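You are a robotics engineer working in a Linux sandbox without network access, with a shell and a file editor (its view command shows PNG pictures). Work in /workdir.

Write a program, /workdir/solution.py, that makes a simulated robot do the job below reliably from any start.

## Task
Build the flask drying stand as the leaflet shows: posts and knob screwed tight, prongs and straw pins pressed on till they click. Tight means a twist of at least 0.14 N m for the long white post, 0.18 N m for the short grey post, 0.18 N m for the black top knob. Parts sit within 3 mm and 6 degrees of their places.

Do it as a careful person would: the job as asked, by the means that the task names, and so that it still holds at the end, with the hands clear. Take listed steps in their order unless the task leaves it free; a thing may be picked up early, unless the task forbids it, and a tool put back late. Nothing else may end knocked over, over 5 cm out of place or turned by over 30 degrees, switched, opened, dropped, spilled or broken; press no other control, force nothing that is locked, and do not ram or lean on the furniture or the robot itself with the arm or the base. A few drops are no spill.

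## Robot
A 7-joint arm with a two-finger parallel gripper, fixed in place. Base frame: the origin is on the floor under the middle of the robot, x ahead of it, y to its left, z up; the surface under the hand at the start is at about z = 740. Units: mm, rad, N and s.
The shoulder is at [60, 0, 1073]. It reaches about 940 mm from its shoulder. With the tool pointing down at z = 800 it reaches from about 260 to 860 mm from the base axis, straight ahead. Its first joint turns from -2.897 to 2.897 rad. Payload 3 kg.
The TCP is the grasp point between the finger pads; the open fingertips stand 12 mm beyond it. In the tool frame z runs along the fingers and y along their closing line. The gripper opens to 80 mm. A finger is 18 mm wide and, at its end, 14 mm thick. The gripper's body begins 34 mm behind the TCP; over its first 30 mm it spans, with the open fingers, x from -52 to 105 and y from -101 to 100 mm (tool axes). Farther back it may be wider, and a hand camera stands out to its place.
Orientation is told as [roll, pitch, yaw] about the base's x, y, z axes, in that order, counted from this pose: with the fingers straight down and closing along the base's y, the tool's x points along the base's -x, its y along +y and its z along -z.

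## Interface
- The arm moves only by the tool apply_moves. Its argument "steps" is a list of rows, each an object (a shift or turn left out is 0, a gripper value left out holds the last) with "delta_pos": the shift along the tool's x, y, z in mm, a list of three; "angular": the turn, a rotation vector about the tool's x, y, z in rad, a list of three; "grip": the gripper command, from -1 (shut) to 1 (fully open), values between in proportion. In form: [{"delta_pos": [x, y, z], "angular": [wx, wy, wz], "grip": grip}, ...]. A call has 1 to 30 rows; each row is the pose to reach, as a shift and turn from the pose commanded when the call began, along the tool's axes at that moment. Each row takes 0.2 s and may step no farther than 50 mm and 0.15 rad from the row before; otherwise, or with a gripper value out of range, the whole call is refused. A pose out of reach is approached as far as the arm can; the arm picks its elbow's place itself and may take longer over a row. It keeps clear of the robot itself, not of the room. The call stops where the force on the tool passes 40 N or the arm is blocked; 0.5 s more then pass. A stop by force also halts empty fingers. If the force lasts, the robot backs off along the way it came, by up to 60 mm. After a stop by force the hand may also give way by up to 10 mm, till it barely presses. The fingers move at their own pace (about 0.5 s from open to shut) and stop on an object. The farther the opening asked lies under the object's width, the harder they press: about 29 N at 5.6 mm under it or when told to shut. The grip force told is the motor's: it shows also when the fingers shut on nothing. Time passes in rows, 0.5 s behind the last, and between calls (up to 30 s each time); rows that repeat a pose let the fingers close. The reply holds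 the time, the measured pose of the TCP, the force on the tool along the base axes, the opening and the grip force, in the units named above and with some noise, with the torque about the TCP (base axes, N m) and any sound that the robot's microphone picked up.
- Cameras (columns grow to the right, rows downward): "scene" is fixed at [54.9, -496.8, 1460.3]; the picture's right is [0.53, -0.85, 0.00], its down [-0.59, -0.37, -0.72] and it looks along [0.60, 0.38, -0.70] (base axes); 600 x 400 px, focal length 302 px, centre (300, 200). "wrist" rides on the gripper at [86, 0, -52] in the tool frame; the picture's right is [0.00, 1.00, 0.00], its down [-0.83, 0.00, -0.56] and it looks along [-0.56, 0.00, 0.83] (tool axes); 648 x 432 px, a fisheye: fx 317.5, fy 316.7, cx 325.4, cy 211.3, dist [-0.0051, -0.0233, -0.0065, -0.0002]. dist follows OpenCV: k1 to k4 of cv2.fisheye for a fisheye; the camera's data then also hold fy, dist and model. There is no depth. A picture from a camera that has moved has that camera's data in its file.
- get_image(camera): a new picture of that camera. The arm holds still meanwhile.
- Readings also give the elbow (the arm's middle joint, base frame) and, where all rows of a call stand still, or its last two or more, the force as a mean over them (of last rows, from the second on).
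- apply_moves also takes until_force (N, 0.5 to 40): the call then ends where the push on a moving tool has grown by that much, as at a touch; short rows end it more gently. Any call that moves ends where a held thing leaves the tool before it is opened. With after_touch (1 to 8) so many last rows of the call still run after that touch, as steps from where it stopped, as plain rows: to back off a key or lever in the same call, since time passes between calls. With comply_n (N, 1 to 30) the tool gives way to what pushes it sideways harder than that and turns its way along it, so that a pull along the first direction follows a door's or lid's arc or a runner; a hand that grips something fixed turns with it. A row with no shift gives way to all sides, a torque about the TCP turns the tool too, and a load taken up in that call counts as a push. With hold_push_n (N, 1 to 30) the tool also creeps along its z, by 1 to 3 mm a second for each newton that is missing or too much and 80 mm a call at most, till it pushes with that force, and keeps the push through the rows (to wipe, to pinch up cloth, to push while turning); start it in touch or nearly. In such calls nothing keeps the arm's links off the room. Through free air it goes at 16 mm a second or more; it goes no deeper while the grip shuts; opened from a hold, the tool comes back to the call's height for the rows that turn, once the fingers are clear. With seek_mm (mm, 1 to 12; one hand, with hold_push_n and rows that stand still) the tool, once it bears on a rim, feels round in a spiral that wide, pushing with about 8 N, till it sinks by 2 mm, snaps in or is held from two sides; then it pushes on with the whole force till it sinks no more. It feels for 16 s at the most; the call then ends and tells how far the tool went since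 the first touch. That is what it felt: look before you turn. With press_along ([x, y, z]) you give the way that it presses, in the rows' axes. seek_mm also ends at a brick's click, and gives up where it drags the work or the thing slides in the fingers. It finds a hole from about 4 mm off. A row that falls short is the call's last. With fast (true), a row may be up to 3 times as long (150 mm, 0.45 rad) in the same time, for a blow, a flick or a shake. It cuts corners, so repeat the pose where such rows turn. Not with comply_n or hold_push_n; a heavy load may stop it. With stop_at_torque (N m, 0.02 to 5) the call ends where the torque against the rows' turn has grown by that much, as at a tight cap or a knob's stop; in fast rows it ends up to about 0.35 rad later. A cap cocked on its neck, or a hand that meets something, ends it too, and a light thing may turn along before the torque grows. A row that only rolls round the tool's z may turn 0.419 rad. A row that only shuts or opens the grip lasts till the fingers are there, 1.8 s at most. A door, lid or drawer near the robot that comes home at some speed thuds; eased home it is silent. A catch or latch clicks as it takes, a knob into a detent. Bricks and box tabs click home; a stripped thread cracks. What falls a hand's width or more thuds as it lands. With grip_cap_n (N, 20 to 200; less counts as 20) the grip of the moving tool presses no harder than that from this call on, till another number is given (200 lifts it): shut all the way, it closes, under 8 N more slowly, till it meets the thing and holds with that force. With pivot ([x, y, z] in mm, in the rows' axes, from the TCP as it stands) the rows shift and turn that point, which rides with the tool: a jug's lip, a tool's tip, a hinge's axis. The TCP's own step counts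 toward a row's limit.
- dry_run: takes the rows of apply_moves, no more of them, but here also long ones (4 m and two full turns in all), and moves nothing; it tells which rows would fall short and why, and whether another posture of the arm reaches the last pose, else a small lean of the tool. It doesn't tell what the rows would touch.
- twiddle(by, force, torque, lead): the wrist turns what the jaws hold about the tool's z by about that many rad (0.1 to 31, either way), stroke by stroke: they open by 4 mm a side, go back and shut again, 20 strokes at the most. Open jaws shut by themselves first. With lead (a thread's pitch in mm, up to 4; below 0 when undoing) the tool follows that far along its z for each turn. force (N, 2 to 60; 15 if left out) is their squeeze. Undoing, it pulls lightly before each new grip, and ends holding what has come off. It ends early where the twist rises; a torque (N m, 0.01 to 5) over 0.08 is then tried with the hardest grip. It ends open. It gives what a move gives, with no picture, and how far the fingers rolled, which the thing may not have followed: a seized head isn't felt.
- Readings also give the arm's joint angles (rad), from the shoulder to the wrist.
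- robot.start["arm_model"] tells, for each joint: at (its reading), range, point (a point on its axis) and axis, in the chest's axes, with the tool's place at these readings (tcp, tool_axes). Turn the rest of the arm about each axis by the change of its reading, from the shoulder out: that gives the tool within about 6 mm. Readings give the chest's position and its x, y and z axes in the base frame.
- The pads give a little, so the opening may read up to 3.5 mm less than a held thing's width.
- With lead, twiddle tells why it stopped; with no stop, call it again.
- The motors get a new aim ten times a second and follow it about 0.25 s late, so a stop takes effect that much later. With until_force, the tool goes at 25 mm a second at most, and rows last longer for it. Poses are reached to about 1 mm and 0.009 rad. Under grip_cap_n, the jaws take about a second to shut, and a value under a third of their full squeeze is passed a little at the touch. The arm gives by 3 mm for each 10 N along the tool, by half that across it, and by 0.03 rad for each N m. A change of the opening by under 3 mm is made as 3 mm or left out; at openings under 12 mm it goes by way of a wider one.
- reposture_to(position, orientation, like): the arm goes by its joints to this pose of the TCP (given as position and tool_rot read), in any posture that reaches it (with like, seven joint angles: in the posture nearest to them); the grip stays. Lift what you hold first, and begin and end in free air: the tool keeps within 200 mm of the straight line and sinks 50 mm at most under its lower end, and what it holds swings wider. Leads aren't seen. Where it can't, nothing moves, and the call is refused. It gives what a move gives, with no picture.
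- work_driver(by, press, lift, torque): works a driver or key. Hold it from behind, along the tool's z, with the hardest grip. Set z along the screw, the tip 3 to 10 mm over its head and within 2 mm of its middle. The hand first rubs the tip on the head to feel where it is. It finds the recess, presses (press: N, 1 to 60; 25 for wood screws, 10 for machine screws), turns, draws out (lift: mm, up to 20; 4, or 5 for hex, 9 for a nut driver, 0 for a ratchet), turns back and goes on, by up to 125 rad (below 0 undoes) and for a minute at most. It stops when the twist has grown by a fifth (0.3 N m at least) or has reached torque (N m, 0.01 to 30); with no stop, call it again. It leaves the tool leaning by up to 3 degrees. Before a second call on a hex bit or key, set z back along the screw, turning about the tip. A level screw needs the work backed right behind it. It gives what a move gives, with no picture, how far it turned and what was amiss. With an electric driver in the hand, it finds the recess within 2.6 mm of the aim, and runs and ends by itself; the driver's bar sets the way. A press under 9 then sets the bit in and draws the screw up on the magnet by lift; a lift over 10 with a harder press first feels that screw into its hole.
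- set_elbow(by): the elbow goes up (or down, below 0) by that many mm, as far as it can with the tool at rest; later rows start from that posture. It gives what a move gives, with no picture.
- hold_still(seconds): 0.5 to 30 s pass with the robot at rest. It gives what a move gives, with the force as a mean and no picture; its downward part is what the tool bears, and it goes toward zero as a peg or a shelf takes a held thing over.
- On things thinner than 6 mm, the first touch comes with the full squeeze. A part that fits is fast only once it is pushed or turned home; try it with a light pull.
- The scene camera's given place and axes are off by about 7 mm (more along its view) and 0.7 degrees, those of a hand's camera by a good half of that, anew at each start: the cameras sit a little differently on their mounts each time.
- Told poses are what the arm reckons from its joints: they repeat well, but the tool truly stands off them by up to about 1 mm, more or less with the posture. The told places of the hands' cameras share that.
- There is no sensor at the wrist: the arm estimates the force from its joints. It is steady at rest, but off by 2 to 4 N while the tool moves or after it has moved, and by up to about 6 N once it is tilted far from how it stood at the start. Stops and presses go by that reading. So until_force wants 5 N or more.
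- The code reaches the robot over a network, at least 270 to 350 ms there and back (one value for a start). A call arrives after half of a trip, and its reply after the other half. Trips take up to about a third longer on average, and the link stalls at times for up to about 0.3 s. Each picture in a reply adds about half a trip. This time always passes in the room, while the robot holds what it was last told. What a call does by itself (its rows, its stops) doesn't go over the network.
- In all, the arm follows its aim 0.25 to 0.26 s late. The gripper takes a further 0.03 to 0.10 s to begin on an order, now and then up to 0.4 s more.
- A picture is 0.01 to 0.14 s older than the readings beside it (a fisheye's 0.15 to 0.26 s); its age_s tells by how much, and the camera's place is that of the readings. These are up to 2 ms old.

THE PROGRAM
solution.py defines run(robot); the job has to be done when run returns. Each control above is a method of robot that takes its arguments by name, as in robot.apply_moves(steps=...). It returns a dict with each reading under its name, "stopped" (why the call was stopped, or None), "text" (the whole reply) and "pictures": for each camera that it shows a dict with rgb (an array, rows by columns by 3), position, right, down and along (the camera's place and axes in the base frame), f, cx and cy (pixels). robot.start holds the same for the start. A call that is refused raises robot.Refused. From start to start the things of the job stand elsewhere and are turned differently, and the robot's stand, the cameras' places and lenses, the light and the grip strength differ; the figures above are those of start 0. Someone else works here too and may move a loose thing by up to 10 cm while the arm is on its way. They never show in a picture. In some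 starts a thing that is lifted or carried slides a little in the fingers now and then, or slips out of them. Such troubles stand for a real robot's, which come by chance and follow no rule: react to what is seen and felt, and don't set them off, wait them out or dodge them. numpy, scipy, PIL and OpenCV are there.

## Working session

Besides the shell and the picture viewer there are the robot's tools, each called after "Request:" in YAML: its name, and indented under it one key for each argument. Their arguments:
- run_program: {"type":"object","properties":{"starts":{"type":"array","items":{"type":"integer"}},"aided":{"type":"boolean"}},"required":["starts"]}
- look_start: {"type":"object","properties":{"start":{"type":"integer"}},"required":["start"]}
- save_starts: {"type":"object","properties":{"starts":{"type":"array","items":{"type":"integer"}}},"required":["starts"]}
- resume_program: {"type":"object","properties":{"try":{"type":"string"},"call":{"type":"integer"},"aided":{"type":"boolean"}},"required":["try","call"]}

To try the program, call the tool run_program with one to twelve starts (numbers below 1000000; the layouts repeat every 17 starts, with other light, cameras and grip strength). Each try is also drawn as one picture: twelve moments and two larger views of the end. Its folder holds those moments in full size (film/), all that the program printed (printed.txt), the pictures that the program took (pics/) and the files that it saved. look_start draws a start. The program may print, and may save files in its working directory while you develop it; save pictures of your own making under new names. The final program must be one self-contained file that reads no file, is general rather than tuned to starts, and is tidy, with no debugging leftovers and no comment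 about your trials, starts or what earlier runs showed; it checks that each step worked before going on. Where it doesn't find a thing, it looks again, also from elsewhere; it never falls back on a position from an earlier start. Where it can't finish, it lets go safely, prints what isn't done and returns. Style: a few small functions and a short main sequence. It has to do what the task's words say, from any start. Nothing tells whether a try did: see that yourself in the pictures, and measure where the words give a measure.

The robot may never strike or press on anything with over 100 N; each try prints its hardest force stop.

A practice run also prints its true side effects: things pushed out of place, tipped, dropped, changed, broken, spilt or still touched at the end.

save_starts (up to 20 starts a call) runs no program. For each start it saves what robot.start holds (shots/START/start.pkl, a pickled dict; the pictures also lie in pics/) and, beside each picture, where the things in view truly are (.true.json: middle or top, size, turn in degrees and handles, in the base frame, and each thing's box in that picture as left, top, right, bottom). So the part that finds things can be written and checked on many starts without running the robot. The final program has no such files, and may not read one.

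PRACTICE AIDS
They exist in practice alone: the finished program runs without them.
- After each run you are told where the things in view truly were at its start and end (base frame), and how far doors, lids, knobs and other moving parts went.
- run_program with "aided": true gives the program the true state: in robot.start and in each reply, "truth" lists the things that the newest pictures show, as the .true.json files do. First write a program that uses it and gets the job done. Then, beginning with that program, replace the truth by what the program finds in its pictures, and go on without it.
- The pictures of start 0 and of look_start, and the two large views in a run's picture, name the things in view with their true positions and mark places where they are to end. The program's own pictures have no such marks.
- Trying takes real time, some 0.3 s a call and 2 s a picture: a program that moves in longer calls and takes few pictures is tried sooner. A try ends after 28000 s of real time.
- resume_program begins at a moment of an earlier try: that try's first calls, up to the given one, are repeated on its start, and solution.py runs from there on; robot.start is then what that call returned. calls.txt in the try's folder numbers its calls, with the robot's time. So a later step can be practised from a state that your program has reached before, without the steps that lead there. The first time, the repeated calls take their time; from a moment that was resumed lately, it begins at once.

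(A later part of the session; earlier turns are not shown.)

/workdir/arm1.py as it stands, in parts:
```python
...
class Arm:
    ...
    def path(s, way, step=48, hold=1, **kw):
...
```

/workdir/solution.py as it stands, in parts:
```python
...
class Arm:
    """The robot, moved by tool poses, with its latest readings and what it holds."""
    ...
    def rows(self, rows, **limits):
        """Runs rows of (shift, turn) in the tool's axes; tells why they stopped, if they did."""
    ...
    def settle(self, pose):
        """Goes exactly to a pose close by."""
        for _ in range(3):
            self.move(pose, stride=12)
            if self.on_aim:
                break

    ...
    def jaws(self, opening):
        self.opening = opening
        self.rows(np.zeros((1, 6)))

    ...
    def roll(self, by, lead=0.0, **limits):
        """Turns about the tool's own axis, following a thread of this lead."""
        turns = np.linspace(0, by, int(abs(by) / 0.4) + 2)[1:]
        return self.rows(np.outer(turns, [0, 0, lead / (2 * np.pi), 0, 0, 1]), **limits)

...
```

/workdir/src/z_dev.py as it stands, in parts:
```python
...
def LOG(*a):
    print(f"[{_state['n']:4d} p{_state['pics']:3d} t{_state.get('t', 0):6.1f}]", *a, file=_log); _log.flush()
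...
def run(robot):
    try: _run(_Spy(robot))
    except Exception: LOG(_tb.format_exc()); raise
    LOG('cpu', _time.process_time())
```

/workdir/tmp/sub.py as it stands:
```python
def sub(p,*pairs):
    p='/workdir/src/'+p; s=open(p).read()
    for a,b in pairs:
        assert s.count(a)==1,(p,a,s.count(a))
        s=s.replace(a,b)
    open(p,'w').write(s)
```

```bash
cd /workdir; python - <<'EOF'
import sys; sys.path.insert(0,'tmp')
from sub import sub
sub('z_dev.py',("except Exception: LOG(_tb.format_exc()); raise","except Exception: LOG(_tb.format_exc()); print('CRASH')"))
EOF
cat > tmp/lg <<'EOF'
#!/bin/bash
# lg run_start pattern after [occurrence]
f=/workdir/runs/$1/log.txt; n=$(grep -n -- "$2" $f | sed -n "${4:-1}p" | cut -d: -f1); sed -n "$n,$((n+$3))p" $f | sed -E 's/ +/ /g; s/array//g; s/stopped in row ([0-9]+): the force on the tool changed.*as the tool got/TOUCH\1/' | cut -c1-${W:-190}
EOF
chmod +x tmp/lg; for s in 2 3 6 8; do echo == $s; tmp/lg 018_start$s "> line_up" 22; done
```

```text
== 2
[ 51 p 15 t 111.2] > line_up 
[ 52 p 15 t 114.3] apply 11 [508.5 80.2 888.6] [0. 0. 0.] F [ 1. 1. -0.] Tz 0.16 w 29.4 j [ 0.27 -0.03 0.54 0.2 ] 
[ 53 p 15 t 115.5] apply 2 [508.6 80.2 890.3] [0. 0. 0.01] F [0. 2. 0.] Tz 0.01 w 29.4 j [ 0.27 -0.03 0.54 0.19] 
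[ 54 p 15 t 116.7] apply 2 [508.6 80.2 890.3] [0. 0. 0.01] F [0. 2. 0.] Tz 0.01 w 29.4 j [ 0.27 -0.03 0.54 0.19] 
[ 55 p 16 t 116.7] pic
[ 55 p 16 t 116.7] > see_held 
[ 55 p 16 t 116.7] < see_held True [-69.14 0.28 16.36]
[ 56 p 16 t 121.0] apply 14 [510.5 80.4 766.5] [0. 0. 0.01] F [ 0. 1. -0.] Tz 0.21 w 29.4 j [ 0.16 -0.28 0.24 0.38] 
[ 57 p 17 t 121.0] pic
[ 57 p 17 t 121.0] > see_held 
[ 57 p 17 t 121.0] < see_held True [-68.72 0.13 16.36]
[ 58 p 17 t 122.7] apply 2 [511.9 80.7 766.3] [-0. 0.01 -0.01] F [ 1. 1. -1.] Tz 0.29 w 29.4 j [ 0.17 -0.28 0.26 0.39] 
[ 58 p 17 t 122.7] < line_up [629.79 80.42 766.5 0. 0. ] [-68.72 0.13 16.36]
[ 58 p 17 t 122.7] < base [727.48 80.77 740. ] -0.0002
[ 59 p 17 t 128.0] apply 22 {'until_force': 12} [598.2 80.4 765.8] [-0. 0.01 -0. ] F [-0. 2. -1.] Tz 0.01 w 29.4 j [ 0.18 -0.24 0.41 0.33] 
[ 60 p 17 t 130.9] apply 8 {'until_force': 12} [626.9 79.6 765.1] [0. 0.01 0. ] F [-2. -0. -1.] Tz 0.04 w 29.1 j [ 0.18 -0.24 0.46 0.3 ] TOUCH8 
[ 61 p 17 t 131.9] apply 1 {'until_force': 12} [626.8 80. 765.4] [0. 0.01 0. ] F [-6. -1. -2.] Tz 0.31 w 29.1 j [ 0.18 -0.23 0.46 0.3 ] 
[ 61 p 17 t 131.9] ! carry_out the tray does not go into its slot
[ 61 p 17 t 131.9] > recover 
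[ 62 p 17 t 133.7] apply 5 [629.4 80.8 812.8] [ 0. 0.01 -0. ] F [ -0. 1. -13.] Tz 0.12 w 29.4 j [ 0.21 -0.2 0.55 0.28] 
[ 62 p 17 t 133.7] > set_aside 
[ 63 p 17 t 137.5] apply 12 [462.8 341.6 887.4] [-0. -0.02 0.28] F [ 1. -3. -8.] Tz -0.9 w 30.4 j [ 0.45 -0.21 0.6 0.57] 
[ 64 p 17 t 139.4] apply 5 [462.4 344.3 787.8] [-0.01 -0.01 0.33] F [-3. -2. 7.] Tz -0.25 w 29.4 j [ 0.31 -0.4 0.42 0.67] 
== 3
[ 87 p 21 t 194.7] > line_up 
[ 88 p 21 t 198.7] apply 15 [511.9 -18.9 890.4] [ 0. 0. -3.14] F [-2. -0. 0.] Tz 0.13 w 29.3 j [-0.46 0.04 0.54 -3.21] 
[ 89 p 21 t 200.1] apply 2 [510.9 -19.9 889.9] [-0. 0.01 3.13] F [ 1. -0. -0.] Tz -0.03 w 29.3 j [-0.46 0.05 0.53 -3.21] 
[ 90 p 21 t 201.4] apply 2 [510.9 -19.9 889.9] [-0. 0.01 3.13] F [ 1. -0. -0.] Tz -0.02 w 29.3 j [-0.46 0.05 0.53 -3.21] 
[ 91 p 22 t 201.4] pic
[ 91 p 22 t 201.4] > see_held 
[ 91 p 22 t 201.4] < see_held True [67.29 0.05 17.14]
[ 92 p 22 t 205.8] apply 14 [511. -18.8 766.8] [-0.01 0.01 -3.14] F [ 0. -1. 1.] Tz 0.05 w 29.3 j [-0.2 0.38 0.23 -3.47] 
[ 93 p 23 t 205.8] pic
[ 93 p 23 t 205.8] > see_held 
[ 93 p 23 t 205.8] < see_held True [66.47 -2.38 17.14]
[ 94 p 23 t 207.8] apply 2 [511.6 -21. 766.7] [-0.01 0.01 -3.14] F [ 0. -1. -0.] Tz 0.18 w 29.3 j [-0.2 0.38 0.23 -3.47] 
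[ 94 p 23 t 207.8] < line_up [629.67 -21.37 766.81 3.14 0.01] [66.47 -2.38 17.14]
[ 94 p 23 t 207.8] < base [725.23 -19.16 740. ] -0.0
[ 95 p 23 t 213.2] apply 22 {'until_force': 12} [598.2 -20.9 766.7] [-0.01 0.01 -3.14] F [-0. 0. -0.] Tz 0.1 w 29.3 j [-0.12 0.18 0.37 -3.31] 
[ 96 p 23 t 215.8] apply 8 {'until_force': 12} [627.2 -20.8 765.6] [-0.01 0. -3.14] F [-9. 1. 2.] Tz 0.17 w 29.3 j [-0.11 0.16 0.43 -3.29] 
[ 96 p 23 t 215.8] ! carry_out the tray does not go into its slot
[ 96 p 23 t 215.8] > recover 
[ 97 p 23 t 217.7] apply 5 [629.2 -20.7 811.5] [-0. -0.01 3.14] F [ 3. -0. -13.] Tz 0.15 w 29.3 j [-0.16 0.15 0.53 -3.28] 
[ 97 p 23 t 217.7] > set_aside 
[ 98 p 23 t 224.3] apply 22 [458.1 336.6 833. ] [-0.01 -0.01 0.71] F [-0. -1. -7.] Tz 0.61 w 30.0 j [-0.49 0.36 0.5 -0.26] 
[ 99 p 23 t 225.8] apply 3 [461.9 335.9 787. ] [-0.02 0.01 0.7 ] F [ 8. -3. 3.] Tz 0.75 w 29.4 j [-0.41 0.43 0.44 -0.3 ] 
[ 100 p 24 t 225.8] pic
== 6
[ 89 p 21 t 176.9] > line_up 
[ 90 p 21 t 182.2] apply 22 [561. -70. 890.] [-0.01 0. 0.01] F [ 2. 1. -2.] Tz -0.05 w 29.2 j [ 0.1 -0.04 0.59 -0.12] 
[ 91 p 21 t 183.5] apply 2 [560.9 -71.4 889.8] [ 0. -0. 0.] F [ 0. 0. -2.] Tz -0.02 w 29.2 j [ 0.1 -0.03 0.59 -0.12] 
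[ 92 p 21 t 184.8] apply 2 [560.9 -71.4 889.8] [ 0. -0. 0.] F [ 0. 0. -2.] Tz -0.02 w 29.2 j [ 0.1 -0.03 0.59 -0.12] 
[ 93 p 22 t 184.8] pic
[ 93 p 22 t 184.8] > see_held 
[ 93 p 22 t 184.8] < see_held True [-67.73 -2.27 17.09]
[ 94 p 22 t 189.1] apply 14 [563.9 -69.9 767.3] [0. 0. 0.02] F [ 1. 1. -2.] Tz 0.15 w 29.2 j [ 0.06 -0.09 0.32 -0.09] 
[ 95 p 23 t 189.1] pic
[ 95 p 23 t 189.1] > see_held 
[ 95 p 23 t 189.1] < see_held True [-67.97 -2.12 17.09]
[ 96 p 23 t 190.9] apply 2 [563.8 -69.9 767.4] [0. 0. 0.02] F [ 1. 1. -2.] Tz 0.17 w 29.2 j [ 0.06 -0.09 0.32 -0.09] 
[ 96 p 23 t 190.9] < line_up [681.77 -70.25 767.3 0.02 0. ] [-67.97 -2.12 17.09]
[ 96 p 23 t 190.9] < base [778.71 -70.88 740. ] -0.0003
[ 97 p 23 t 196.2] apply 22 {'until_force': 12} [651. -70.2 768. ] [0. 0. 0.02] F [-0. 2. -2.] Tz 0.03 w 29.2 j [ 0.07 -0.08 0.48 -0.08] 
[ 98 p 23 t 198.9] apply 8 {'until_force': 12} [677.6 -70.6 767.4] [0. 0. 0.02] F [-1. -0. -1.] Tz 0.14 w 29.2 j [ 0.07 -0.08 0.54 -0.08] TOUCH8 
[ 99 p 23 t 200.5] apply 2 {'until_force': 12} [677.7 -70.6 767.5] [0. 0.01 0.01] F [-1. 0. -0.] Tz 0.13 w 29.2 j [ 0.06 -0.07 0.55 -0.08] TOUCH2 
[ 100 p 23 t 202.0] apply 2 {'until_force': 12} [677.6 -70.7 767.3] [0. 0. 0.02] F [-1. 2. 0.] Tz -0.05 w 29.2 j [ 0.06 -0.08 0.54 -0.08] TOUCH2 
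[ 100 p 23 t 202.0] ! carry_out the tray does not go into its slot
[ 100 p 23 t 202.0] > recover 
[ 101 p 23 t 203.8] apply 5 [677.4 -71. 813.2] [0. 0. 0.02] F [ -2. -0. -10.] Tz -0.33 w 29.2 j [ 0.07 -0.07 0.61 -0.09] 
[ 101 p 23 t 203.8] > set_aside 
[ 102 p 23 t 206.8] apply 9 [486.8 86.8 839.3] [-0.01 -0.01 0.16] F [ 5. -5. -8.] Tz -1.16 w 32.6 j [ 0.18 -0.09 0.36 0.11] 
== 8
[ 52 p 15 t 118.4] > line_up 
[ 53 p 15 t 123.8] apply 22 [504.3 87.2 889.9] [-0.01 -0.01 0.51] F [ 1. -1. -1.] Tz 0.04 w 29.2 j [ 0.37 -0.04 0.53 -0.28] 
[ 54 p 15 t 125.6] apply 5 [509.3 79.9 890.3] [0. 0. 0.01] F [ 2. -1. -2.] Tz 0.14 w 29.2 j [ 0.34 -0.04 0.54 0.2 ] 
[ 55 p 15 t 126.8] apply 2 [509.4 79.8 890.4] [0. 0. 0.01] F [ 2. -1. -1.] Tz 0.14 w 29.2 j [ 0.34 -0.04 0.54 0.2 ] 
[ 56 p 15 t 128.0] apply 2 [509.3 79.8 890.4] [0. 0. 0.01] F [ 2. -1. -2.] Tz 0.14 w 29.2 j [ 0.34 -0.04 0.54 0.2 ] 
[ 57 p 16 t 128.0] pic
[ 57 p 16 t 128.0] > see_held 
[ 57 p 16 t 128.0] < see_held True [-68.4 -1.16 16.34]
[ 58 p 16 t 132.3] apply 14 [512. 81.1 766.1] [-0.01 -0.01 0.01] F [ 1. -3. -1.] Tz 0.24 w 29.2 j [ 0.16 -0.31 0.23 0.4 ] 
[ 59 p 17 t 132.3] pic
[ 59 p 17 t 132.3] > see_held 
[ 59 p 17 t 132.3] < see_held True [-68.11 -1.49 16.33]
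[ 60 p 17 t 134.0] apply 2 [512. 81. 766.1] [-0.01 -0.01 0.01] F [ 1. -3. -1.] Tz 0.24 w 29.2 j [ 0.16 -0.31 0.23 0.4 ] 
[ 60 p 17 t 134.0] < line_up [630.78 80.53 766.2 0.01 -0. ] [-68.11 -1.49 16.33]
[ 60 p 17 t 134.0] < base [727.94 79.92 740. ] -0.001
[ 61 p 17 t 139.2] apply 22 {'until_force': 12} [598.5 80.7 765.7] [-0.01 -0.01 0.01] F [ 1. -3. -1.] Tz -0.1 w 29.2 j [ 0.2 -0.3 0.39 0.35] 
[ 62 p 17 t 141.6] apply 8 {'until_force': 12} [628.2 80.9 766.1] [-0.01 -0.01 0.01] F [-5. -3. -1.] Tz -0.17 w 29.2 j [ 0.2 -0.28 0.45 0.34] 
[ 62 p 17 t 141.6] ! carry_out the tray does not go into its slot
[ 62 p 17 t 141.6] > recover 
[ 63 p 17 t 143.4] apply 5 [630.7 80.6 811.7] [0.01 0.01 0.01] F [ 0. -2. -12.] Tz -0.13 w 29.2 j [ 0.25 -0.23 0.55 0.29] 
[ 63 p 17 t 143.4] > set_aside 
[ 64 p 17 t 147.5] apply 14 [340.7 379.9 883.5] [-0.01 -0.01 0.91] F [ 2. -4. -8.] Tz -1.06 w 33.6 j [ 0.69 -0.19 0.53 0.17] 
[ 64 p 17 t 147.5] ! set_aside the drip tray slipped out of the fingers
```

```bash
cd /workdir && tmp/lg 018_start4 "carry_out (1" 62
```

```text
[ 84 p 20 t 176.9] > carry_out (1, 'long white post')
[ 84 p 20 t 176.9] > fetch 
[ 84 p 20 t 176.9] > pick_up ('long white post', ([ 560.64, -284.88, 740. ]), (0, 0), ([ 560.64, -284.88, 819. , 0.18, 0. ]), ([765.17, -20.24, 857. , -0.03, 0. ]), 25)
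[ 85 p 20 t 179.3] apply 1 [630.4 -18.8 812.5] [-0. -0. 3.12] F [ 3. 4. -1.] Tz -0.19 w 39.5 j [-0.09 0.1 0.52 -3.22] 
[ 86 p 20 t 184.7] apply 22 [ 578.4 -215.6 939.2] [-0. -0. 0.95] F [ 3. 6. -2.] Tz -0.05 w 39.5 j [-0.49 0.16 0.77 -1.46] 
[ 87 p 20 t 187.0] apply 7 [ 560.4 -285.4 939.3] [ 0. -0.01 0.18] F [ 4. 4. -1.] Tz -0.07 w 39.5 j [-0.6 0.24 0.8 -0.86] 
[ 88 p 20 t 188.3] apply 2 [ 560.4 -285.4 939.3] [ 0. -0.01 0.18] F [ 4. 5. -1.] Tz -0.07 w 39.5 j [-0.6 0.24 0.8 -0.87] 
[ 89 p 20 t 189.6] apply 2 [ 560.4 -285.3 939.3] [ 0. -0.01 0.18] F [ 4. 5. -1.] Tz -0.07 w 39.5 j [-0.6 0.24 0.8 -0.87] 
[ 90 p 21 t 189.6] pic
[ 90 p 21 t 189.6] < target [ 561.25 -284.04 740. ] 0.0
[ 91 p 21 t 192.2] apply 5 [ 561.6 -284.4 863.7] [ 0. -0.01 0.18] F [0. 4. 1.] Tz -0.09 w 39.5 j [-0.55 0.39 0.66 -0.96] 
[ 92 p 22 t 192.2] pic
[ 92 p 22 t 192.2] < target [ 561.53 -283.95 740. ] 0.0
[ 93 p 22 t 195.0] apply 4 [ 561.5 -284.2 830.8] [ 0. -0.01 0.18] F [2. 3. 1.] Tz -0.08 w 39.5 j [-0.5 0.44 0.61 -1. ] 
[ 94 p 22 t 196.3] apply 2 [ 561.6 -284.1 818.5] [ 0. -0.01 0.18] F [ 3. 6. -0.] Tz -0.05 w 39.5 j [-0.48 0.46 0.58 -1.01] 
[ 95 p 22 t 197.5] apply 1 [ 561.6 -284.1 818.6] [ 0. -0.01 0.18] F [ 4. 6. -0.] Tz -0.04 w 20.5 j [-0.48 0.46 0.58 -1.01] 
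[ 96 p 22 t 199.1] apply 3 [ 562. -284.4 833.7] [ 0. -0.01 0.18] F [ 2. 3. -3.] Tz -0.12 w 20.5 j [-0.5 0.43 0.61 -0.99] 
[ 96 p 22 t 199.1] < fetch -0.028688389154439574 [ 0.43 0. 78.5 ]
[ 96 p 22 t 199.1] > line_up 
[ 97 p 22 t 203.0] apply 14 [765.2 -20.3 972.6] [ 0. -0.01 -0.03] F [ 2. 4. -1.] Tz -0.13 w 20.5 j [-0.46 0.3 1.08 -0.17] 
[ 98 p 22 t 204.8] apply 4 [765.3 -20.7 898.3] [ 0. -0.01 -0.03] F [ 2. 2. -2.] Tz -0.2 w 20.5 j [-0.45 0.36 0.95 -0.21] 
[ 99 p 22 t 206.1] apply 2 [765.3 -20.7 898. ] [ 0. -0.01 -0.03] F [ 2. 2. -2.] Tz -0.19 w 20.5 j [-0.45 0.36 0.95 -0.21] 
[ 100 p 23 t 206.1] pic
[ 100 p 23 t 206.1] > see_held 
[ 100 p 23 t 206.1] < see_held True [ 0.07 0.22 78.5 ]
[ 101 p 23 t 208.6] apply 4 [765.5 -20.6 872.5] [ 0. -0.01 -0.03] F [-0. 4. -0.] Tz -0.15 w 20.5 j [-0.43 0.38 0.91 -0.21] 
[ 102 p 24 t 208.6] pic
[ 102 p 24 t 208.6] > see_held 
[ 102 p 24 t 208.6] < see_held True [-0.1 0.31 78.5 ]
[ 103 p 24 t 210.6] apply 2 [764.5 -20.6 872.6] [ 0. -0.01 -0.03] F [ 1. 5. -1.] Tz -0.17 w 20.5 j [-0.43 0.38 0.91 -0.21] 
[ 103 p 24 t 210.6] < line_up [764.74 -19.99 856.5 -0.03 -0.01] [-0.1 0.31 78.5 ]
[ 103 p 24 t 210.6] < base [725.25 -19.68 740. ] -0.0005
[ 103 p 24 t 210.6] > engage 
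[ 104 p 24 t 214.3] apply 12 {'until_force': 10} [765. -19.7 860.4] [ 0. -0.01 -0.03] F [ 1. 4. -1.] Tz -0.22 w 20.5 j [-0.42 0.38 0.89 -0.21] TOUCH12 
[ 105 p 24 t 216.0] apply 4 {'hold_push_n': 6} [765. -19.8 860.4] [ 0. -0.01 -0.03] F [-2. 6. 5.] Tz -0.24 w 20.5 j [-0.42 0.38 0.89 -0.21] 
[ 106 p 24 t 217.7] apply 1 [765. -19.7 860.4] [ 0. -0.01 -0.03] F [ 1. 3. -1.] Tz -0.23 w 39.5 j [-0.42 0.38 0.89 -0.21] 
[ 107 p 24 t 220.2] apply 8 [765.1 -20. 857.6] [0. 0.01 2.97] F [ 0. 3. -1.] Tz -0.06 w 39.5 j [ 0.15 -0.14 0.85 -2.92] 
[ 108 p 24 t 221.5] apply 2 [765.8 -19.4 857.5] [0. 0.01 2.96] F [ 1. 4. -2.] Tz -0.02 w 39.5 j [ 0.15 -0.13 0.86 -2.91] 
[ 109 p 24 t 222.8] apply 1 [765.7 -19.8 857.7] [-0.01 0. 2.96] F [ 0. 4. -2.] Tz -0.02 w 21.1 j [ 0.15 -0.13 0.86 -2.92] 
[ 110 p 24 t 226.2] apply 12 [765. -18.7 856.7] [ 0. 0. -1.75] F [-3. 4. -2.] Tz -0.17 w 21.1 j [-0.7 0.65 0.98 1.38] 
[ 111 p 24 t 227.7] hold_ 0 {'seconds': 0.5} [765. -18.7 856.7] [ 0. 0. -1.75] F [-2. 3. -2.] Tz -0.17 w 21.1 j [-0.7 0.65 0.98 1.38] 
[ 112 p 24 t 229.4] apply 1 [764.9 -18.6 856.7] [ 0. 0. -1.75] F [ 2. 3. -3.] Tz -0.17 w 40.1 j [-0.7 0.65 0.98 1.38] 
[ 113 p 24 t 230.8] hold_ 0 {'seconds': 0.5} [764.9 -18.6 856.7] [ 0. 0. -1.75] F [ 2. 3. -2.] Tz -0.17 w 40.1 j [-0.7 0.65 0.98 1.38] 
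[ 114 p 24 t 234.2] apply 12 [765.5 -19.6 856.3] [-0. 0.01 2.85] F [ 2. 4. -1.] Tz -0.08 w 40.1 j [ 0.12 -0.11 0.85 -2.81] 
[ 115 p 24 t 235.5] apply 2 [765.6 -19.7 856.3] [ 0. -0. 2.84] F [ 2. 3. -2.] Tz -0.07 w 40.1 j [ 0.12 -0.1 0.86 -2.81] 
[ 116 p 24 t 236.8] apply 1 [765.7 -19.9 856.6] [-0.01 -0. 2.84] F [ 1. 4. -3.] Tz -0.09 w 21.1 j [ 0.12 -0.1 0.87 -2.81] 
[ 117 p 24 t 240.1] apply 12 [765. -18.8 855.7] [-0. 0. -1.87] F [-5. 4. -1.] Tz -0.12 w 20.9 j [-0.71 0.67 0.99 1.49] 
[ 118 p 24 t 241.5] hold_ 0 {'seconds': 0.5} [765. -18.8 855.7] [-0. 0. -1.87] F [-4. 4. -2.] Tz -0.14 w 20.9 j [-0.71 0.67 0.99 1.49] 
[ 119 p 24 t 243.3] apply 1 [765. -18.8 855.8] [-0. 0. -1.87] F [ 1. 3. -2.] Tz -0.13 w 39.9 j [-0.71 0.67 0.99 1.49] 
[ 120 p 24 t 244.6] hold_ 0 {'seconds': 0.5} [764.9 -18.8 855.8] [-0. 0. -1.87] F [ 1. 3. -2.] Tz -0.13 w 39.9 j [-0.71 0.67 0.99 1.49] 
[ 121 p 24 t 248.0] apply 12 [765.6 -19.4 855.6] [ 0. -0.01 2.85] F [2. 4. 0.] Tz -0.04 w 39.9 j [ 0.12 -0.11 0.87 -2.81] 
[ 122 p 24 t 249.3] apply 2 [765.5 -19.6 855.7] [-0. 0. 2.83] F [ 1. 3. -1.] Tz -0.05 w 39.9 j [ 0.12 -0.11 0.86 -2.8 ] 
[ 123 p 24 t 250.6] apply 2 [766.7 -19.2 855.3] [-0. 0. 2.84] F [ 0. 2. -1.] Tz -0.03 w 39.9 j [ 0.13 -0.11 0.86 -2.81] 
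[ 124 p 24 t 251.9] apply 2 [765.7 -19.5 855.4] [-0. 0. 2.84] F [ 2. 2. -0.] Tz -0.04 w 39.9 j [ 0.13 -0.11 0.86 -2.81] 
[ 125 p 24 t 253.2] apply 1 [765.6 -19.7 855.4] [-0. 0. 2.84] F [ 3. 0. -0.] Tz -0.04 w 20.7 j [ 0.13 -0.11 0.86 -2.81] 
[ 126 p 24 t 256.5] apply 12 [765.1 -18.8 854.4] [-0. -0. -1.86] F [-3. 4. -0.] Tz 0.02 w 20.7 j [-0.71 0.65 0.98 1.49] 
[ 127 p 24 t 258.0] hold_ 0 {'seconds': 0.5} [765.1 -18.8 854.4] [-0. -0. -1.86] F [-3. 4. -0.] Tz -0.01 w 20.7 j [-0.71 0.65 0.98 1.49] 
[ 128 p 24 t 259.2] apply 1 [766. -18.6 854.6] [ 0.01 0. -1.85] F [ 1. 4. -2.] Tz -0.02 w 39.7 j [-0.71 0.66 0.97 1.48] 
[ 129 p 24 t 260.6] hold_ 0 {'seconds': 0.5} [765.9 -18.7 854.6] [ 0.01 0. -1.85] F [ 1. 4. -2.] Tz -0.01 w 39.7 j [-0.71 0.66 0.97 1.48] 
[ 130 p 24 t 263.9] apply 12 [766. -18.3 854.9] [0. 0. 2.84] F [ 1. 3. -0.] Tz -0.09 w 39.7 j [ 0.1 -0.09 0.86 -2.81] 
[ 131 p 24 t 265.3] apply 2 [765.3 -19.6 855.3] [-0. 0. 2.82] F [ 2. 4. -1.] Tz -0.09 w 39.7 j [ 0.1 -0.09 0.86 -2.8 ] 
[ 132 p 24 t 266.5] apply 2 [765.8 -19.6 855.3] [0. 0. 2.83] F [ 1. 4. -1.] Tz -0.1 w 39.7 j [ 0.1 -0.09 0.86 -2.81] 
[ 133 p 24 t 267.9] apply 1 [765.8 -19.7 855.4] [-0. 0. 2.83] F [ 1. 4. -1.] Tz -0.1 w 20.7 j [ 0.1 -0.09 0.86 -2.81] 
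```

```bash
cd /workdir && grep -h "hold_" runs/018_start4/log.txt | grep -v apply | awk '{print $(NF-10), $(NF-9), $(NF-8), $(NF-7)}' | tr '\n' ';' | cut -c1-1200; echo; n=$(grep -n "slipped" runs/018_start1/log.txt | head -1 | cut -d: -f1); sed -n "$((n-18)),$((n+3))p" runs/018_start1/log.txt | sed -E 's/ +/ /g; s/array//g' | cut -c1-220; grep -c "! confirm" runs/018_start*/log.txt
```

```text
3. -2.] Tz -0.17;3. -2.] Tz -0.17;4. -2.] Tz -0.14;3. -2.] Tz -0.13;4. -0.] Tz -0.01;4. -2.] Tz -0.01;4. -1.] Tz -0.05;3. -1.] Tz -0.11;0. 2.] Tz 0.12;4. -1.] Tz -0.08;3.] Tz 0.15 w;-2.] Tz -0.12 w;3. -1.] Tz 0.16;5. -2.] Tz -0.03;1. 2.] Tz -0.08;3. -0.] Tz -0.11;4. 4.] Tz 0.12;5. -1.] Tz -0.1;1. 1.] Tz 0.28;5. -2.] Tz 0.03;2. 0.] Tz -0.03;4. -1.] Tz -0.12;4. 1.] Tz -0.03;4. -2.] Tz -0.04;1. 2.] Tz 0.05;3. -0.] Tz -0.13;4. 0.] Tz -0.03;4. -1.] Tz -0.03;3. 2.] Tz 0.13;5. -0.] Tz -0.14;2. 1.] Tz -0.16;3. -2.] Tz -0.22;

[ 100 p 23 t 195.6] apply 4 [ 600.2 -380.4 826.1] [ 0.01 0.3 -0.61] F [ 1. 2. -0.] Tz 0.1 w 20.5 j [-0.56 0.46 1.25 -0.25] 
[ 101 p 23 t 197.6] apply 6 {'until_force': 10} [ 599.9 -379.6 818.8] [-0.01 0.3 -0.62] F [-1. -0. -0.] Tz 0.0 w 20.5 j [-0.56 0.46 1.24 -0.24] 
[ 102 p 23 t 198.8] apply 1 [ 600. -379.6 817.7] [-0.01 0.3 -0.62] F [-1. 1. -1.] Tz 0.02 w 39.5 j [-0.56 0.46 1.24 -0.24] 
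[ 103 p 23 t 200.4] apply 4 [ 600.2 -379.6 847.8] [-0.01 0.3 -0.63] F [-1. 1. 0.] Tz -0.16 w 39.5 j [-0.58 0.44 1.28 -0.22] 
[ 103 p 23 t 200.4] > pick_up ('long white post', ([ 600.21, -377.97, 740. ]), (0, 0), ([ 600.21, -377.97, 819. , -0.61, 0. ]), ([764.96, 80.91, 857. , 0.11, 0. ]), 25)
[ 104 p 23 t 202.6] apply 1 [ 600.2 -379.6 847.7] [-0.01 0.3 -0.63] F [-1. 1. 0.] Tz -0.16 w 39.5 j [-0.58 0.44 1.28 -0.22] 
[ 105 p 23 t 205.0] apply 8 [ 600.4 -377.2 939.3] [-0.01 0. -0.61] F [ 0. 0. -1.] Tz 0.02 w 39.5 j [-0.67 0.42 0.97 -0.25] 
[ 106 p 23 t 206.2] apply 2 [ 600.4 -377.3 939.3] [-0.01 0.01 -0.61] F [ 0. 0. -1.] Tz 0.03 w 39.5 j [-0.67 0.42 0.97 -0.25] 
[ 107 p 23 t 207.4] apply 2 [ 600.4 -377.3 939.3] [-0.01 0.01 -0.61] F [ 0. 0. -1.] Tz 0.02 w 39.5 j [-0.67 0.42 0.97 -0.25] 
[ 108 p 24 t 207.4] pic
[ 108 p 24 t 207.4] < target [ 600.61 -377.74 740. ] -2.809
[ 109 p 24 t 209.8] apply 5 [ 600.5 -377.7 864.3] [-0.01 0.01 -0.61] F [-0. 1. -2.] Tz 0.02 w 39.5 j [-0.62 0.52 0.86 -0.31] 
[ 110 p 25 t 209.8] pic
[ 110 p 25 t 209.8] < target [ 600.7 -377.38 740. ] -2.809
[ 111 p 25 t 212.1] apply 4 [ 600.9 -376.7 831.3] [-0.01 0.01 -0.61] F [-1. 0. -1.] Tz 0.1 w 39.5 j [-0.58 0.55 0.81 -0.32] 
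[ 112 p 25 t 213.5] apply 3 [ 600.6 -377.4 818.4] [-0.01 0.01 -0.61] F [ 0. 1. -0.] Tz 0.1 w 39.5 j [-0.57 0.56 0.79 -0.33] 
[ 113 p 25 t 214.7] apply 1 [ 600.7 -377.3 818.6] [-0. 0. -0.61] F [0. 1. 0.] Tz 0.1 w 20.5 j [-0.57 0.56 0.79 -0.33] 
[ 114 p 25 t 216.1] apply 3 [ 600.4 -377.1 833.5] [-0.01 0.01 -0.61] F [-1. 1. -1.] Tz -0.06 w 7.2 j [-0.58 0.54 0.81 -0.32] 
[ 114 p 25 t 216.1] ! pick_up the long white post slipped out of the fingers
[ 114 p 25 t 216.1] ! fetch the long white post slipped out of the fingers
[ 114 p 25 t 216.1] ! carry_out the long white post slipped out of the fingers
[ 114 p 25 t 216.1] > recover 
runs/018_start1/log.txt:4
runs/018_start2/log.txt:0
runs/018_start3/log.txt:2
runs/018_start4/log.txt:1
runs/018_start5/log.txt:4
runs/018_start6/log.txt:1
runs/018_start7/log.txt:0
runs/018_start8/log.txt:1
```

```bash
cd /workdir && sed -n 104,108p runs/018_start4/calls.txt; cat > tmp/x_screw.py <<'EOF'

def run(robot):
    arm = Arm(robot); arm.opening = 40
    log = open('log.txt', 'w')
    P = lambda *a: print(*a, file=log, flush=True)
    axis = np.array([765.0, -19.9]); z = 857.0
    def back(to=-3.2):
        arm.jaws(40); arm.roll(to - arm.reply["joint angles"][6]); arm.settle(np.r_[axis, z, arm.pose[3], 0])
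    def fine(n, d, tag):
        out = []
        for k in range(n):
            arm.roll(d); out.append((arm.reply['wrist_torque'][2], arm.reply['grip_width']))
        P(tag, ' '.join(f'{t:.2f}' for t, w in out)); P('   w', ' '.join(f'{w:.1f}' for t, w in out), 'j7', arm.reply['joint angles'][6])
    back(-2.0); fine(16, 0.1, 'open')
    back(-2.0); arm.jaws(0); fine(16, 0.1, 'loose')
    for k in range(8):
        back(); arm.jaws(0); j = arm.reply['joint angles'][6]; t0 = arm.reply['wrist_torque'][2]
        r = arm.roll(4.7, lead=1.25 if k < 4 else 0, stop_at_torque=0.25); t1 = arm.reply['wrist_torque'][2]
        P('stroke', k, round(arm.reply['joint angles'][6] - j, 2), t0, t1, r)
        arm.jaws(40); P('    opened', arm.reply['wrist_torque'][2])
    back(-2.0); arm.jaws(0); fine(24, 0.1, 'tight')
    back(-2.0); arm.jaws(0); fine(24, 0.04, 'tight fine')
    for lim in (0.2, 0.3, 0.4, 0.5):
        back(-2.0); arm.jaws(0); j = arm.reply['joint angles'][6]; t0 = arm.reply['wrist_torque'][2]
        r = arm.rows(np.outer(np.arange(1, 21) * 0.1, [0, 0, 0, 0, 0, 1]), stop_at_torque=lim); t1 = arm.reply['wrist_torque'][2]
        arm.jaws(40); P('lim', lim, round(arm.reply['joint angles'][6] - j, 2), t0, t1, arm.reply['wrist_torque'][2], r)
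    for lim in (0.1, 0.15, 0.2, 0.25):
        back(-2.0); j = arm.reply['joint angles'][6]; t0 = arm.reply['wrist_torque'][2]
        r = arm.rows(np.outer(np.arange(1, 21) * 0.1, [0, 0, 0, 0, 0, 1]), stop_at_torque=lim); t1 = arm.reply['wrist_torque'][2]
        P('open lim', lim, round(arm.reply['joint angles'][6] - j, 2), t0, t1, r)
    back(-1.0)
    rep = robot.twiddle(by=3.0, force=40, torque=0.25, lead=1.25); P(rep['text'])
EOF
cat src/[a-y]_*.py tmp/x_screw.py > solution.py
```

```text
104 214.3 s apply_moves
105 216.0 s apply_moves
106 217.7 s apply_moves
107 220.2 s apply_moves
108 221.5 s apply_moves
```

Request:
resume_program:
  try: "018_start4"
  call: 106

```text
start 4: the program ran to its end; ended at 509 s after 192 calls; force stops 0; side effects: none; picture: runs/019_start4/film.png
truly, at the start (base frame, mm): white drip tray middle [512.0, 102.0, 750.0], turned 118.0 degrees; green prong tip middle [718.0, 263.0, 752.0], turned -140.0 degrees; green prong tip middle [652.0, 280.0, 752.0], turned -82.0 degrees; green prong tip middle [762.0, -231.0, 752.0], turned -114.0 degrees; green prong tip middle [506.0, -143.0, 752.0], turned 90.0 degrees; brush cup middle [703.0, 373.0, 776.0], turned 17.0 degrees; green lid dish middle [359.0, -363.0, 750.0], turned 134.0 degrees; seal hanger middle [580.0, -377.0, 750.0], turned 30.0 degrees; flask prong middle [564.0, -39.0, 809.0], turned -3.0 degrees; flask prong middle [797.0, 275.0, 809.0], turned -78.0 degrees; flask prong middle [643.0, -233.0, 809.0], turned 159.0 degrees; flask prong middle [599.0, -147.0, 809.0], turned 89.0 degrees; straw pin middle [667.0, 232.0, 790.0], turned -85.0 degrees; straw pin middle [727.0, 208.0, 790.0], turned -101.0 degrees; long white post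 middle [561.0, -284.0, 795.0], turned -126.0 degrees; short grey post middle [356.0, -164.0, 782.0], turned -34.0 degrees
truly, at the end (base frame, mm): white drip tray middle [683.0, -19.0, 758.0], turned -90.0 degrees; green prong tip middle [718.0, 263.0, 752.0], turned -140.0 degrees; green prong tip middle [652.0, 280.0, 752.0], turned -82.0 degrees; green prong tip middle [762.0, -231.0, 752.0], turned -114.0 degrees; green prong tip middle [506.0, -143.0, 752.0], turned 90.0 degrees; brush cup middle [703.0, 373.0, 776.0], turned 17.0 degrees; green lid dish middle [359.0, -363.0, 750.0], turned 134.0 degrees; seal hanger middle [580.0, -377.0, 750.0], turned 30.0 degrees; flask prong middle [456.0, -236.0, 809.0], turned -19.0 degrees; flask prong middle [797.0, 275.0, 809.0], turned -78.0 degrees; flask prong middle [643.0, -233.0, 809.0], turned 159.0 degrees; flask prong middle [599.0, -147.0, 809.0], turned 89.0 degrees; straw pin middle [667.0, 232.0, 790.0], turned -85.0 degrees; straw pin middle [727.0, 208.0, 790.0], turned -101.0 degrees; long white post middle [765.0, -20.0, 833.0], turned -134.0 degrees; short grey post middle [356.0, -164.0, 782.0], turned -34.0 degrees
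```

```bash
cd /workdir && cat runs/019_start4/log.txt | cut -c1-420
```

```text
open -0.22 -0.12 -0.03 -0.08 -0.10 -0.18 -0.08 -0.09 -0.12 -0.18 -0.13 -0.09 -0.07 -0.14 -0.12 -0.07
   w 39.5 39.5 39.5 39.5 39.5 39.5 39.5 39.5 39.5 39.5 39.5 39.5 39.5 39.5 39.5 39.5 j7 -0.375
loose -0.14 -0.04 -0.08 -0.05 -0.03 -0.06 -0.06 -0.06 -0.14 -0.12 -0.12 -0.15 -0.11 -0.16 -0.10 0.00
   w 21.3 21.3 21.3 21.3 21.3 21.3 21.3 21.3 21.3 21.3 21.3 21.3 21.3 21.3 21.3 21.3 j7 -0.394
stroke 0 4.29 -0.08 -0.08 None
    opened -0.05
stroke 1 4.3 -0.12 -0.11 None
    opened -0.01
stroke 2 4.3 0.0 -0.13 None
    opened -0.14
stroke 3 3.17 -0.17 -0.1 stopped in row 10: the torque grew by the amount asked; the commanded pose is now the measured one
    opened -0.12
stroke 4 0.39 -0.09 -0.09 stopped in row 2: the torque grew by the amount asked; the commanded pose is now the measured one
    opened -0.08
stroke 5 0.16 -0.25 -0.07 stopped in row 2: the torque grew by the amount asked; the commanded pose is now the measured one
    opened -0.11
stroke 6 0.36 -0.09 -0.15 stopped in row 3: the torque grew by the amount asked; the commanded pose is now the measured one
    opened -0.16
stroke 7 0.35 -0.13 -0.04 stopped in row 3: the torque grew by the amount asked; the commanded pose is now the measured one
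    opened -0.14
tight 0.08 0.05 -0.08 -0.05 0.07 0.11 0.17 0.06 -0.01 -0.02 0.18 0.21 0.18 -0.02 -0.21 -0.04 0.17 0.11 0.02 -0.06 0.06 0.18 0.12 0.06
   w 21.1 21.1 20.7 20.7 20.5 20.7 20.7 21.1 21.1 20.7 20.7 20.7 21.1 21.1 20.7 20.7 20.7 21.1 21.1 20.7 20.7 20.7 21.1 21.1 j7 0.101
tight fine 0.18 0.10 0.02 0.03 0.02 0.10 0.19 0.24 0.28 0.23 0.20 0.05 0.05 0.10 0.10 0.09 0.04 -0.03 0.11 0.18 0.27 0.27 0.11 0.16
   w 21.1 21.1 20.9 20.7 20.7 20.7 20.7 20.7 20.7 20.7 21.1 21.1 21.1 21.1 21.1 20.9 20.7 20.7 20.7 20.5 20.5 20.7 20.7 21.1 j7 -0.934
lim 0.2 0.02 -0.27 -0.16 -0.07 stopped in row 2: the torque grew by the amount asked; the commanded pose is now the measured one
lim 0.3 0.05 -0.13 -0.22 -0.14 stopped in row 2: the torque grew by the amount asked; the commanded pose is now the measured one
lim 0.4 1.46 -0.14 -0.27 -0.19 stopped in row 17: the torque grew by the amount asked; the commanded pose is now the measured one
lim 0.5 1.82 -0.1 0.16 -0.16 None
open lim 0.1 0.44 -0.2 -0.13 stopped in row 7: the torque grew by the amount asked; the commanded pose is now the measured one
open lim 0.15 1.22 -0.15 0.05 stopped in row 14: the torque grew by the amount asked; the commanded pose is now the measured one
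open lim 0.2 1.8 -0.16 -0.12 None
open lim 0.25 1.81 -0.1 -0.2 None
time: 508.4
position: [765.1, -19.8, 857.1]
tool_rot: [0.002, 0.0, 0.553]
force: [3.6, 2.3, -2.1]
mean force: [3.45, 2.32, -2.13]
wrist_torque: [-0.13, 0.32, -0.14]
grip_width: 33.6
grasp_force: 0.1
joint angles: [0.084, 0.738, -0.136, 1.548, 0.122, 0.864, -0.651]
elbow: [332.9, 11.8, 1252.1]
chest position: [-0.2, 0.1, 1073.0]
chest axes: [[1.0, 0.0, 0.0], [0.0, 1.0, 0.0], [0.0, 0.0, 1.0]]
fingers rolled: 0.262
strokes: 2
stopped: the twist at the wrist rose to the torque asked for
```

```bash
cd /workdir && cat > tmp/before <<'EOF'
#!/bin/bash
# before run_start pattern count [occurrence]
f=/workdir/runs/$1/log.txt; n=$(grep -n -- "$2" $f | sed -n "${4:-1}p" | cut -d: -f1); sed -n "$((n-$3)),$((n+1))p" $f | sed -E 's/ +/ /g; s/array//g; s/stopped in row ([0-9]+): the force on the tool changed.*as the tool got/TOUCH\1/' | cut -c1-${W:-190}
EOF
chmod +x tmp/before; tmp/before 018_start5 "did not get" 18; echo; tmp/before 018_start5 "slid in" 26; grep -h "! confirm" runs/018_start*/log.txt
```

```text
[ 115 p 25 t 231.6] apply 4 [624. 315.4 886.2] [-0. 0. 0.51] F [ 1. 0. -1.] Tz 0.02 w 30.2 j [-0.62 0.46 0.85 -0.29] 
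[ 115 p 25 t 231.6] > pick_up ('drip tray', ([420.05, 70.15, 740. ]), (0, 0), ([486.5 , 84.57, 757. , 3.36, 0. ]), ([ 628.73, -120.23, 767. , 0. , 0. ]), 11)
[ 116 p 25 t 232.8] apply 1 [624. 315.5 886.1] [-0. 0. 0.51] F [ 1. 0. -1.] Tz 0.02 w 48.1 j [-0.62 0.46 0.85 -0.29] 
[ 117 p 25 t 238.2] apply 22 [485.9 84.7 886.6] [-0. 0.01 -2.93] F [0. 0. 0.] Tz 0.12 w 48.1 j [-0.4 0.01 0.51 -3.17] 
[ 118 p 25 t 239.2] apply 1 [486.1 85. 886.5] [ 0. 0. -2.93] F [0. 0. 0.] Tz 0.13 w 48.1 j [-0.4 0.01 0.51 -3.16] 
[ 119 p 25 t 240.5] apply 2 [486.4 85. 876.9] [ 0. 0. -2.93] F [1. 0. 1.] Tz 0.13 w 48.1 j [-0.39 0.04 0.48 -3.18] 
[ 120 p 25 t 241.7] apply 2 [486.4 85.1 876.9] [ 0. 0. -2.93] F [1. 0. 1.] Tz 0.14 w 48.1 j [-0.39 0.04 0.48 -3.18] 
[ 121 p 26 t 241.7] pic
[ 121 p 26 t 241.7] ! confirm the top knob is not where it was
[ 121 p 26 t 241.7] < target [420.56 70.37 740. ] -2.928
[ 122 p 26 t 244.3] apply 5 [486.4 85.1 801.6] [ 0. 0. -2.93] F [2. 0. 1.] Tz 0.09 w 48.1 j [-0.33 0.33 0.29 -3.4 ] 
[ 123 p 27 t 244.3] pic
[ 123 p 27 t 244.3] ! confirm the drip tray is not where it was
[ 123 p 27 t 244.3] < target [417.03 75.77 740. ] -2.97
[ 124 p 27 t 246.6] apply 4 [483.5 87.7 768.7] [ 0. 0. -2.97] F [ 0. 0. -1.] Tz 0.17 w 48.1 j [-0.21 0.38 0.21 -3.39] 
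[ 125 p 27 t 247.9] apply 2 [483.8 88.3 756.8] [ 0. 0. -2.97] F [ 0. -1. 0.] Tz 0.25 w 48.1 j [-0.17 0.4 0.18 -3.41] 
[ 126 p 27 t 249.2] apply 2 [483.8 87.3 757.1] [ 0. 0. -2.97] F [ 0. -0. 0.] Tz 0.22 w 48.1 j [-0.14 0.34 0.17 -3.37] 
[ 127 p 27 t 250.6] apply 1 [483.8 87.6 758. ] [-0.01 0. -2.97] F [-1. -0. 3.] Tz 0.23 w 2.9 j [-0.13 0.36 0.18 -3.38] 
[ 127 p 27 t 250.6] ! pick_up the fingers did not get the drip tray
[ 127 p 27 t 250.6] ! fetch the fingers did not get the drip tray

[ 180 p 39 t 366.6] apply 4 [527.8 315.3 829.5] [ 0. -0. 0.25] F [-0. 0. -0.] Tz 0.13 w 63.5 j [-0.42 0.36 0.56 0.09] 
[ 180 p 39 t 366.6] > pick_up ('drip tray', ([435.76, 138.21, 740. ]), (0, 0), ([502.67, 150.34, 757. , 3.32, 0. ]), ([ 628.63, -120.29, 767. , 0. , 0. ]), 11)
[ 181 p 39 t 367.9] apply 1 [527.8 315.3 829.4] [ 0. -0. 0.25] F [-0. 0. -0.] Tz 0.12 w 47.6 j [-0.42 0.36 0.56 0.09] 
[ 182 p 39 t 373.3] apply 22 [507.9 185.2 877.3] [ 0. -0. 2.68] F [-0. 0. 0.] Tz 0.06 w 47.6 j [-0.2 0.06 0.54 -2.33] 
[ 183 p 39 t 375.4] apply 6 [503. 150.4 877.4] [ 0. 0. -2.96] F [0. 1. 0.] Tz 0.2 w 47.6 j [-0.15 0.04 0.52 -3.02] 
[ 184 p 39 t 376.8] apply 2 [503. 150.5 877.3] [ 0. 0. -2.97] F [1. 1. 0.] Tz 0.2 w 47.6 j [-0.15 0.04 0.52 -3.02] 
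[ 185 p 39 t 378.0] apply 2 [503. 150.5 877.3] [ 0. 0. -2.97] F [1. 1. 0.] Tz 0.2 w 47.6 j [-0.15 0.04 0.52 -3.02] 
[ 186 p 40 t 378.0] pic
[ 186 p 40 t 378.0] ! confirm the top knob is not where it was
[ 186 p 40 t 378.0] < target [436. 138.13 740. ] -2.961
[ 187 p 40 t 380.6] apply 5 [503.1 149.9 802.2] [ 0. 0. -2.97] F [ 0. -1. -1.] Tz 0.15 w 47.6 j [-0.15 0.15 0.33 -3.1 ] 
[ 188 p 41 t 380.6] pic
[ 188 p 41 t 380.6] < target [436.01 138.32 740. ] -2.961
[ 189 p 41 t 382.9] apply 4 [502.6 150.2 769.8] [ 0. 0. -2.97] F [-0. 0. -1.] Tz 0.19 w 47.6 j [-0.1 0.17 0.26 -3.12] 
[ 190 p 41 t 384.4] apply 3 [502.4 150.1 757.8] [ 0. 0. -2.97] F [-0. -0. -0.] Tz 0.14 w 47.6 j [-0.09 0.18 0.23 -3.12] 
[ 191 p 41 t 386.1] apply 1 [502.5 150.4 757. ] [ 0. 0. -2.97] F [-0. -0. -0.] Tz -0.01 w 29.3 j [-0.09 0.18 0.23 -3.12] 
[ 192 p 41 t 387.6] apply 3 [502. 150.3 772.6] [ 0. 0. -2.97] F [ 0. 0. -3.] Tz 0.03 w 29.3 j [-0.1 0.16 0.26 -3.11] 
[ 192 p 41 t 387.6] < fetch 0.0009285367742606354 [-67.43 0.39 17.8 ]
[ 192 p 41 t 387.6] > line_up 
[ 193 p 41 t 393.0] apply 22 [509.3 -26.7 914.9] [0. 0. 1.15] F [1. 0. 0.] Tz 0.04 w 29.3 j [-0.35 -0.01 0.61 -1.2 ] 
[ 194 p 41 t 396.1] apply 10 [ 510.5 -120.1 915.2] [ 0. 0. -0.01] F [-0. 0. -1.] Tz 0.03 w 29.3 j [-0.42 0.02 0.62 -0.26] 
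[ 195 p 41 t 397.4] apply 2 [ 510.4 -120.2 890. ] [ 0. 0. -0.01] F [ 0. -1. -0.] Tz 0.09 w 29.3 j [-0.41 0.07 0.55 -0.3 ] 
[ 196 p 41 t 398.6] apply 2 [ 510.5 -120.1 890.1] [ 0. 0. -0.01] F [ 0. -0. 0.] Tz 0.09 w 29.3 j [-0.41 0.07 0.55 -0.3 ] 
[ 197 p 42 t 398.6] pic
[ 197 p 42 t 398.6] > see_held 
[ 197 p 42 t 398.6] < see_held False [-70.72 -1.05 17.79]
[ 197 p 42 t 398.6] ! line_up the drip tray slid in the fingers
[ 197 p 42 t 398.6] ! carry_out the drip tray slid in the fingers
[  27 p 11 t  72.2] ! confirm the short grey post is not where it was
[  29 p 12 t  74.6] ! confirm the short grey post is not where it was
[  45 p 14 t  99.6] ! confirm the top knob is not where it was
[  64 p 17 t 130.8] ! confirm the brush cup is not where it was
[  27 p 11 t  76.7] ! confirm the top knob is not where it was
[  29 p 12 t  79.2] ! confirm the top knob is not where it was
[  47 p 15 t 109.0] ! confirm the short grey post is not where it was
[  85 p 21 t 179.6] ! confirm the lid dish is not where it was
[ 121 p 26 t 241.7] ! confirm the top knob is not where it was
[ 123 p 27 t 244.3] ! confirm the drip tray is not where it was
[ 186 p 40 t 378.0] ! confirm the top knob is not where it was
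[  84 p 21 t 169.2] ! confirm the brush cup is not where it was
[  48 p 15 t 112.4] ! confirm the top knob is not where it was
```

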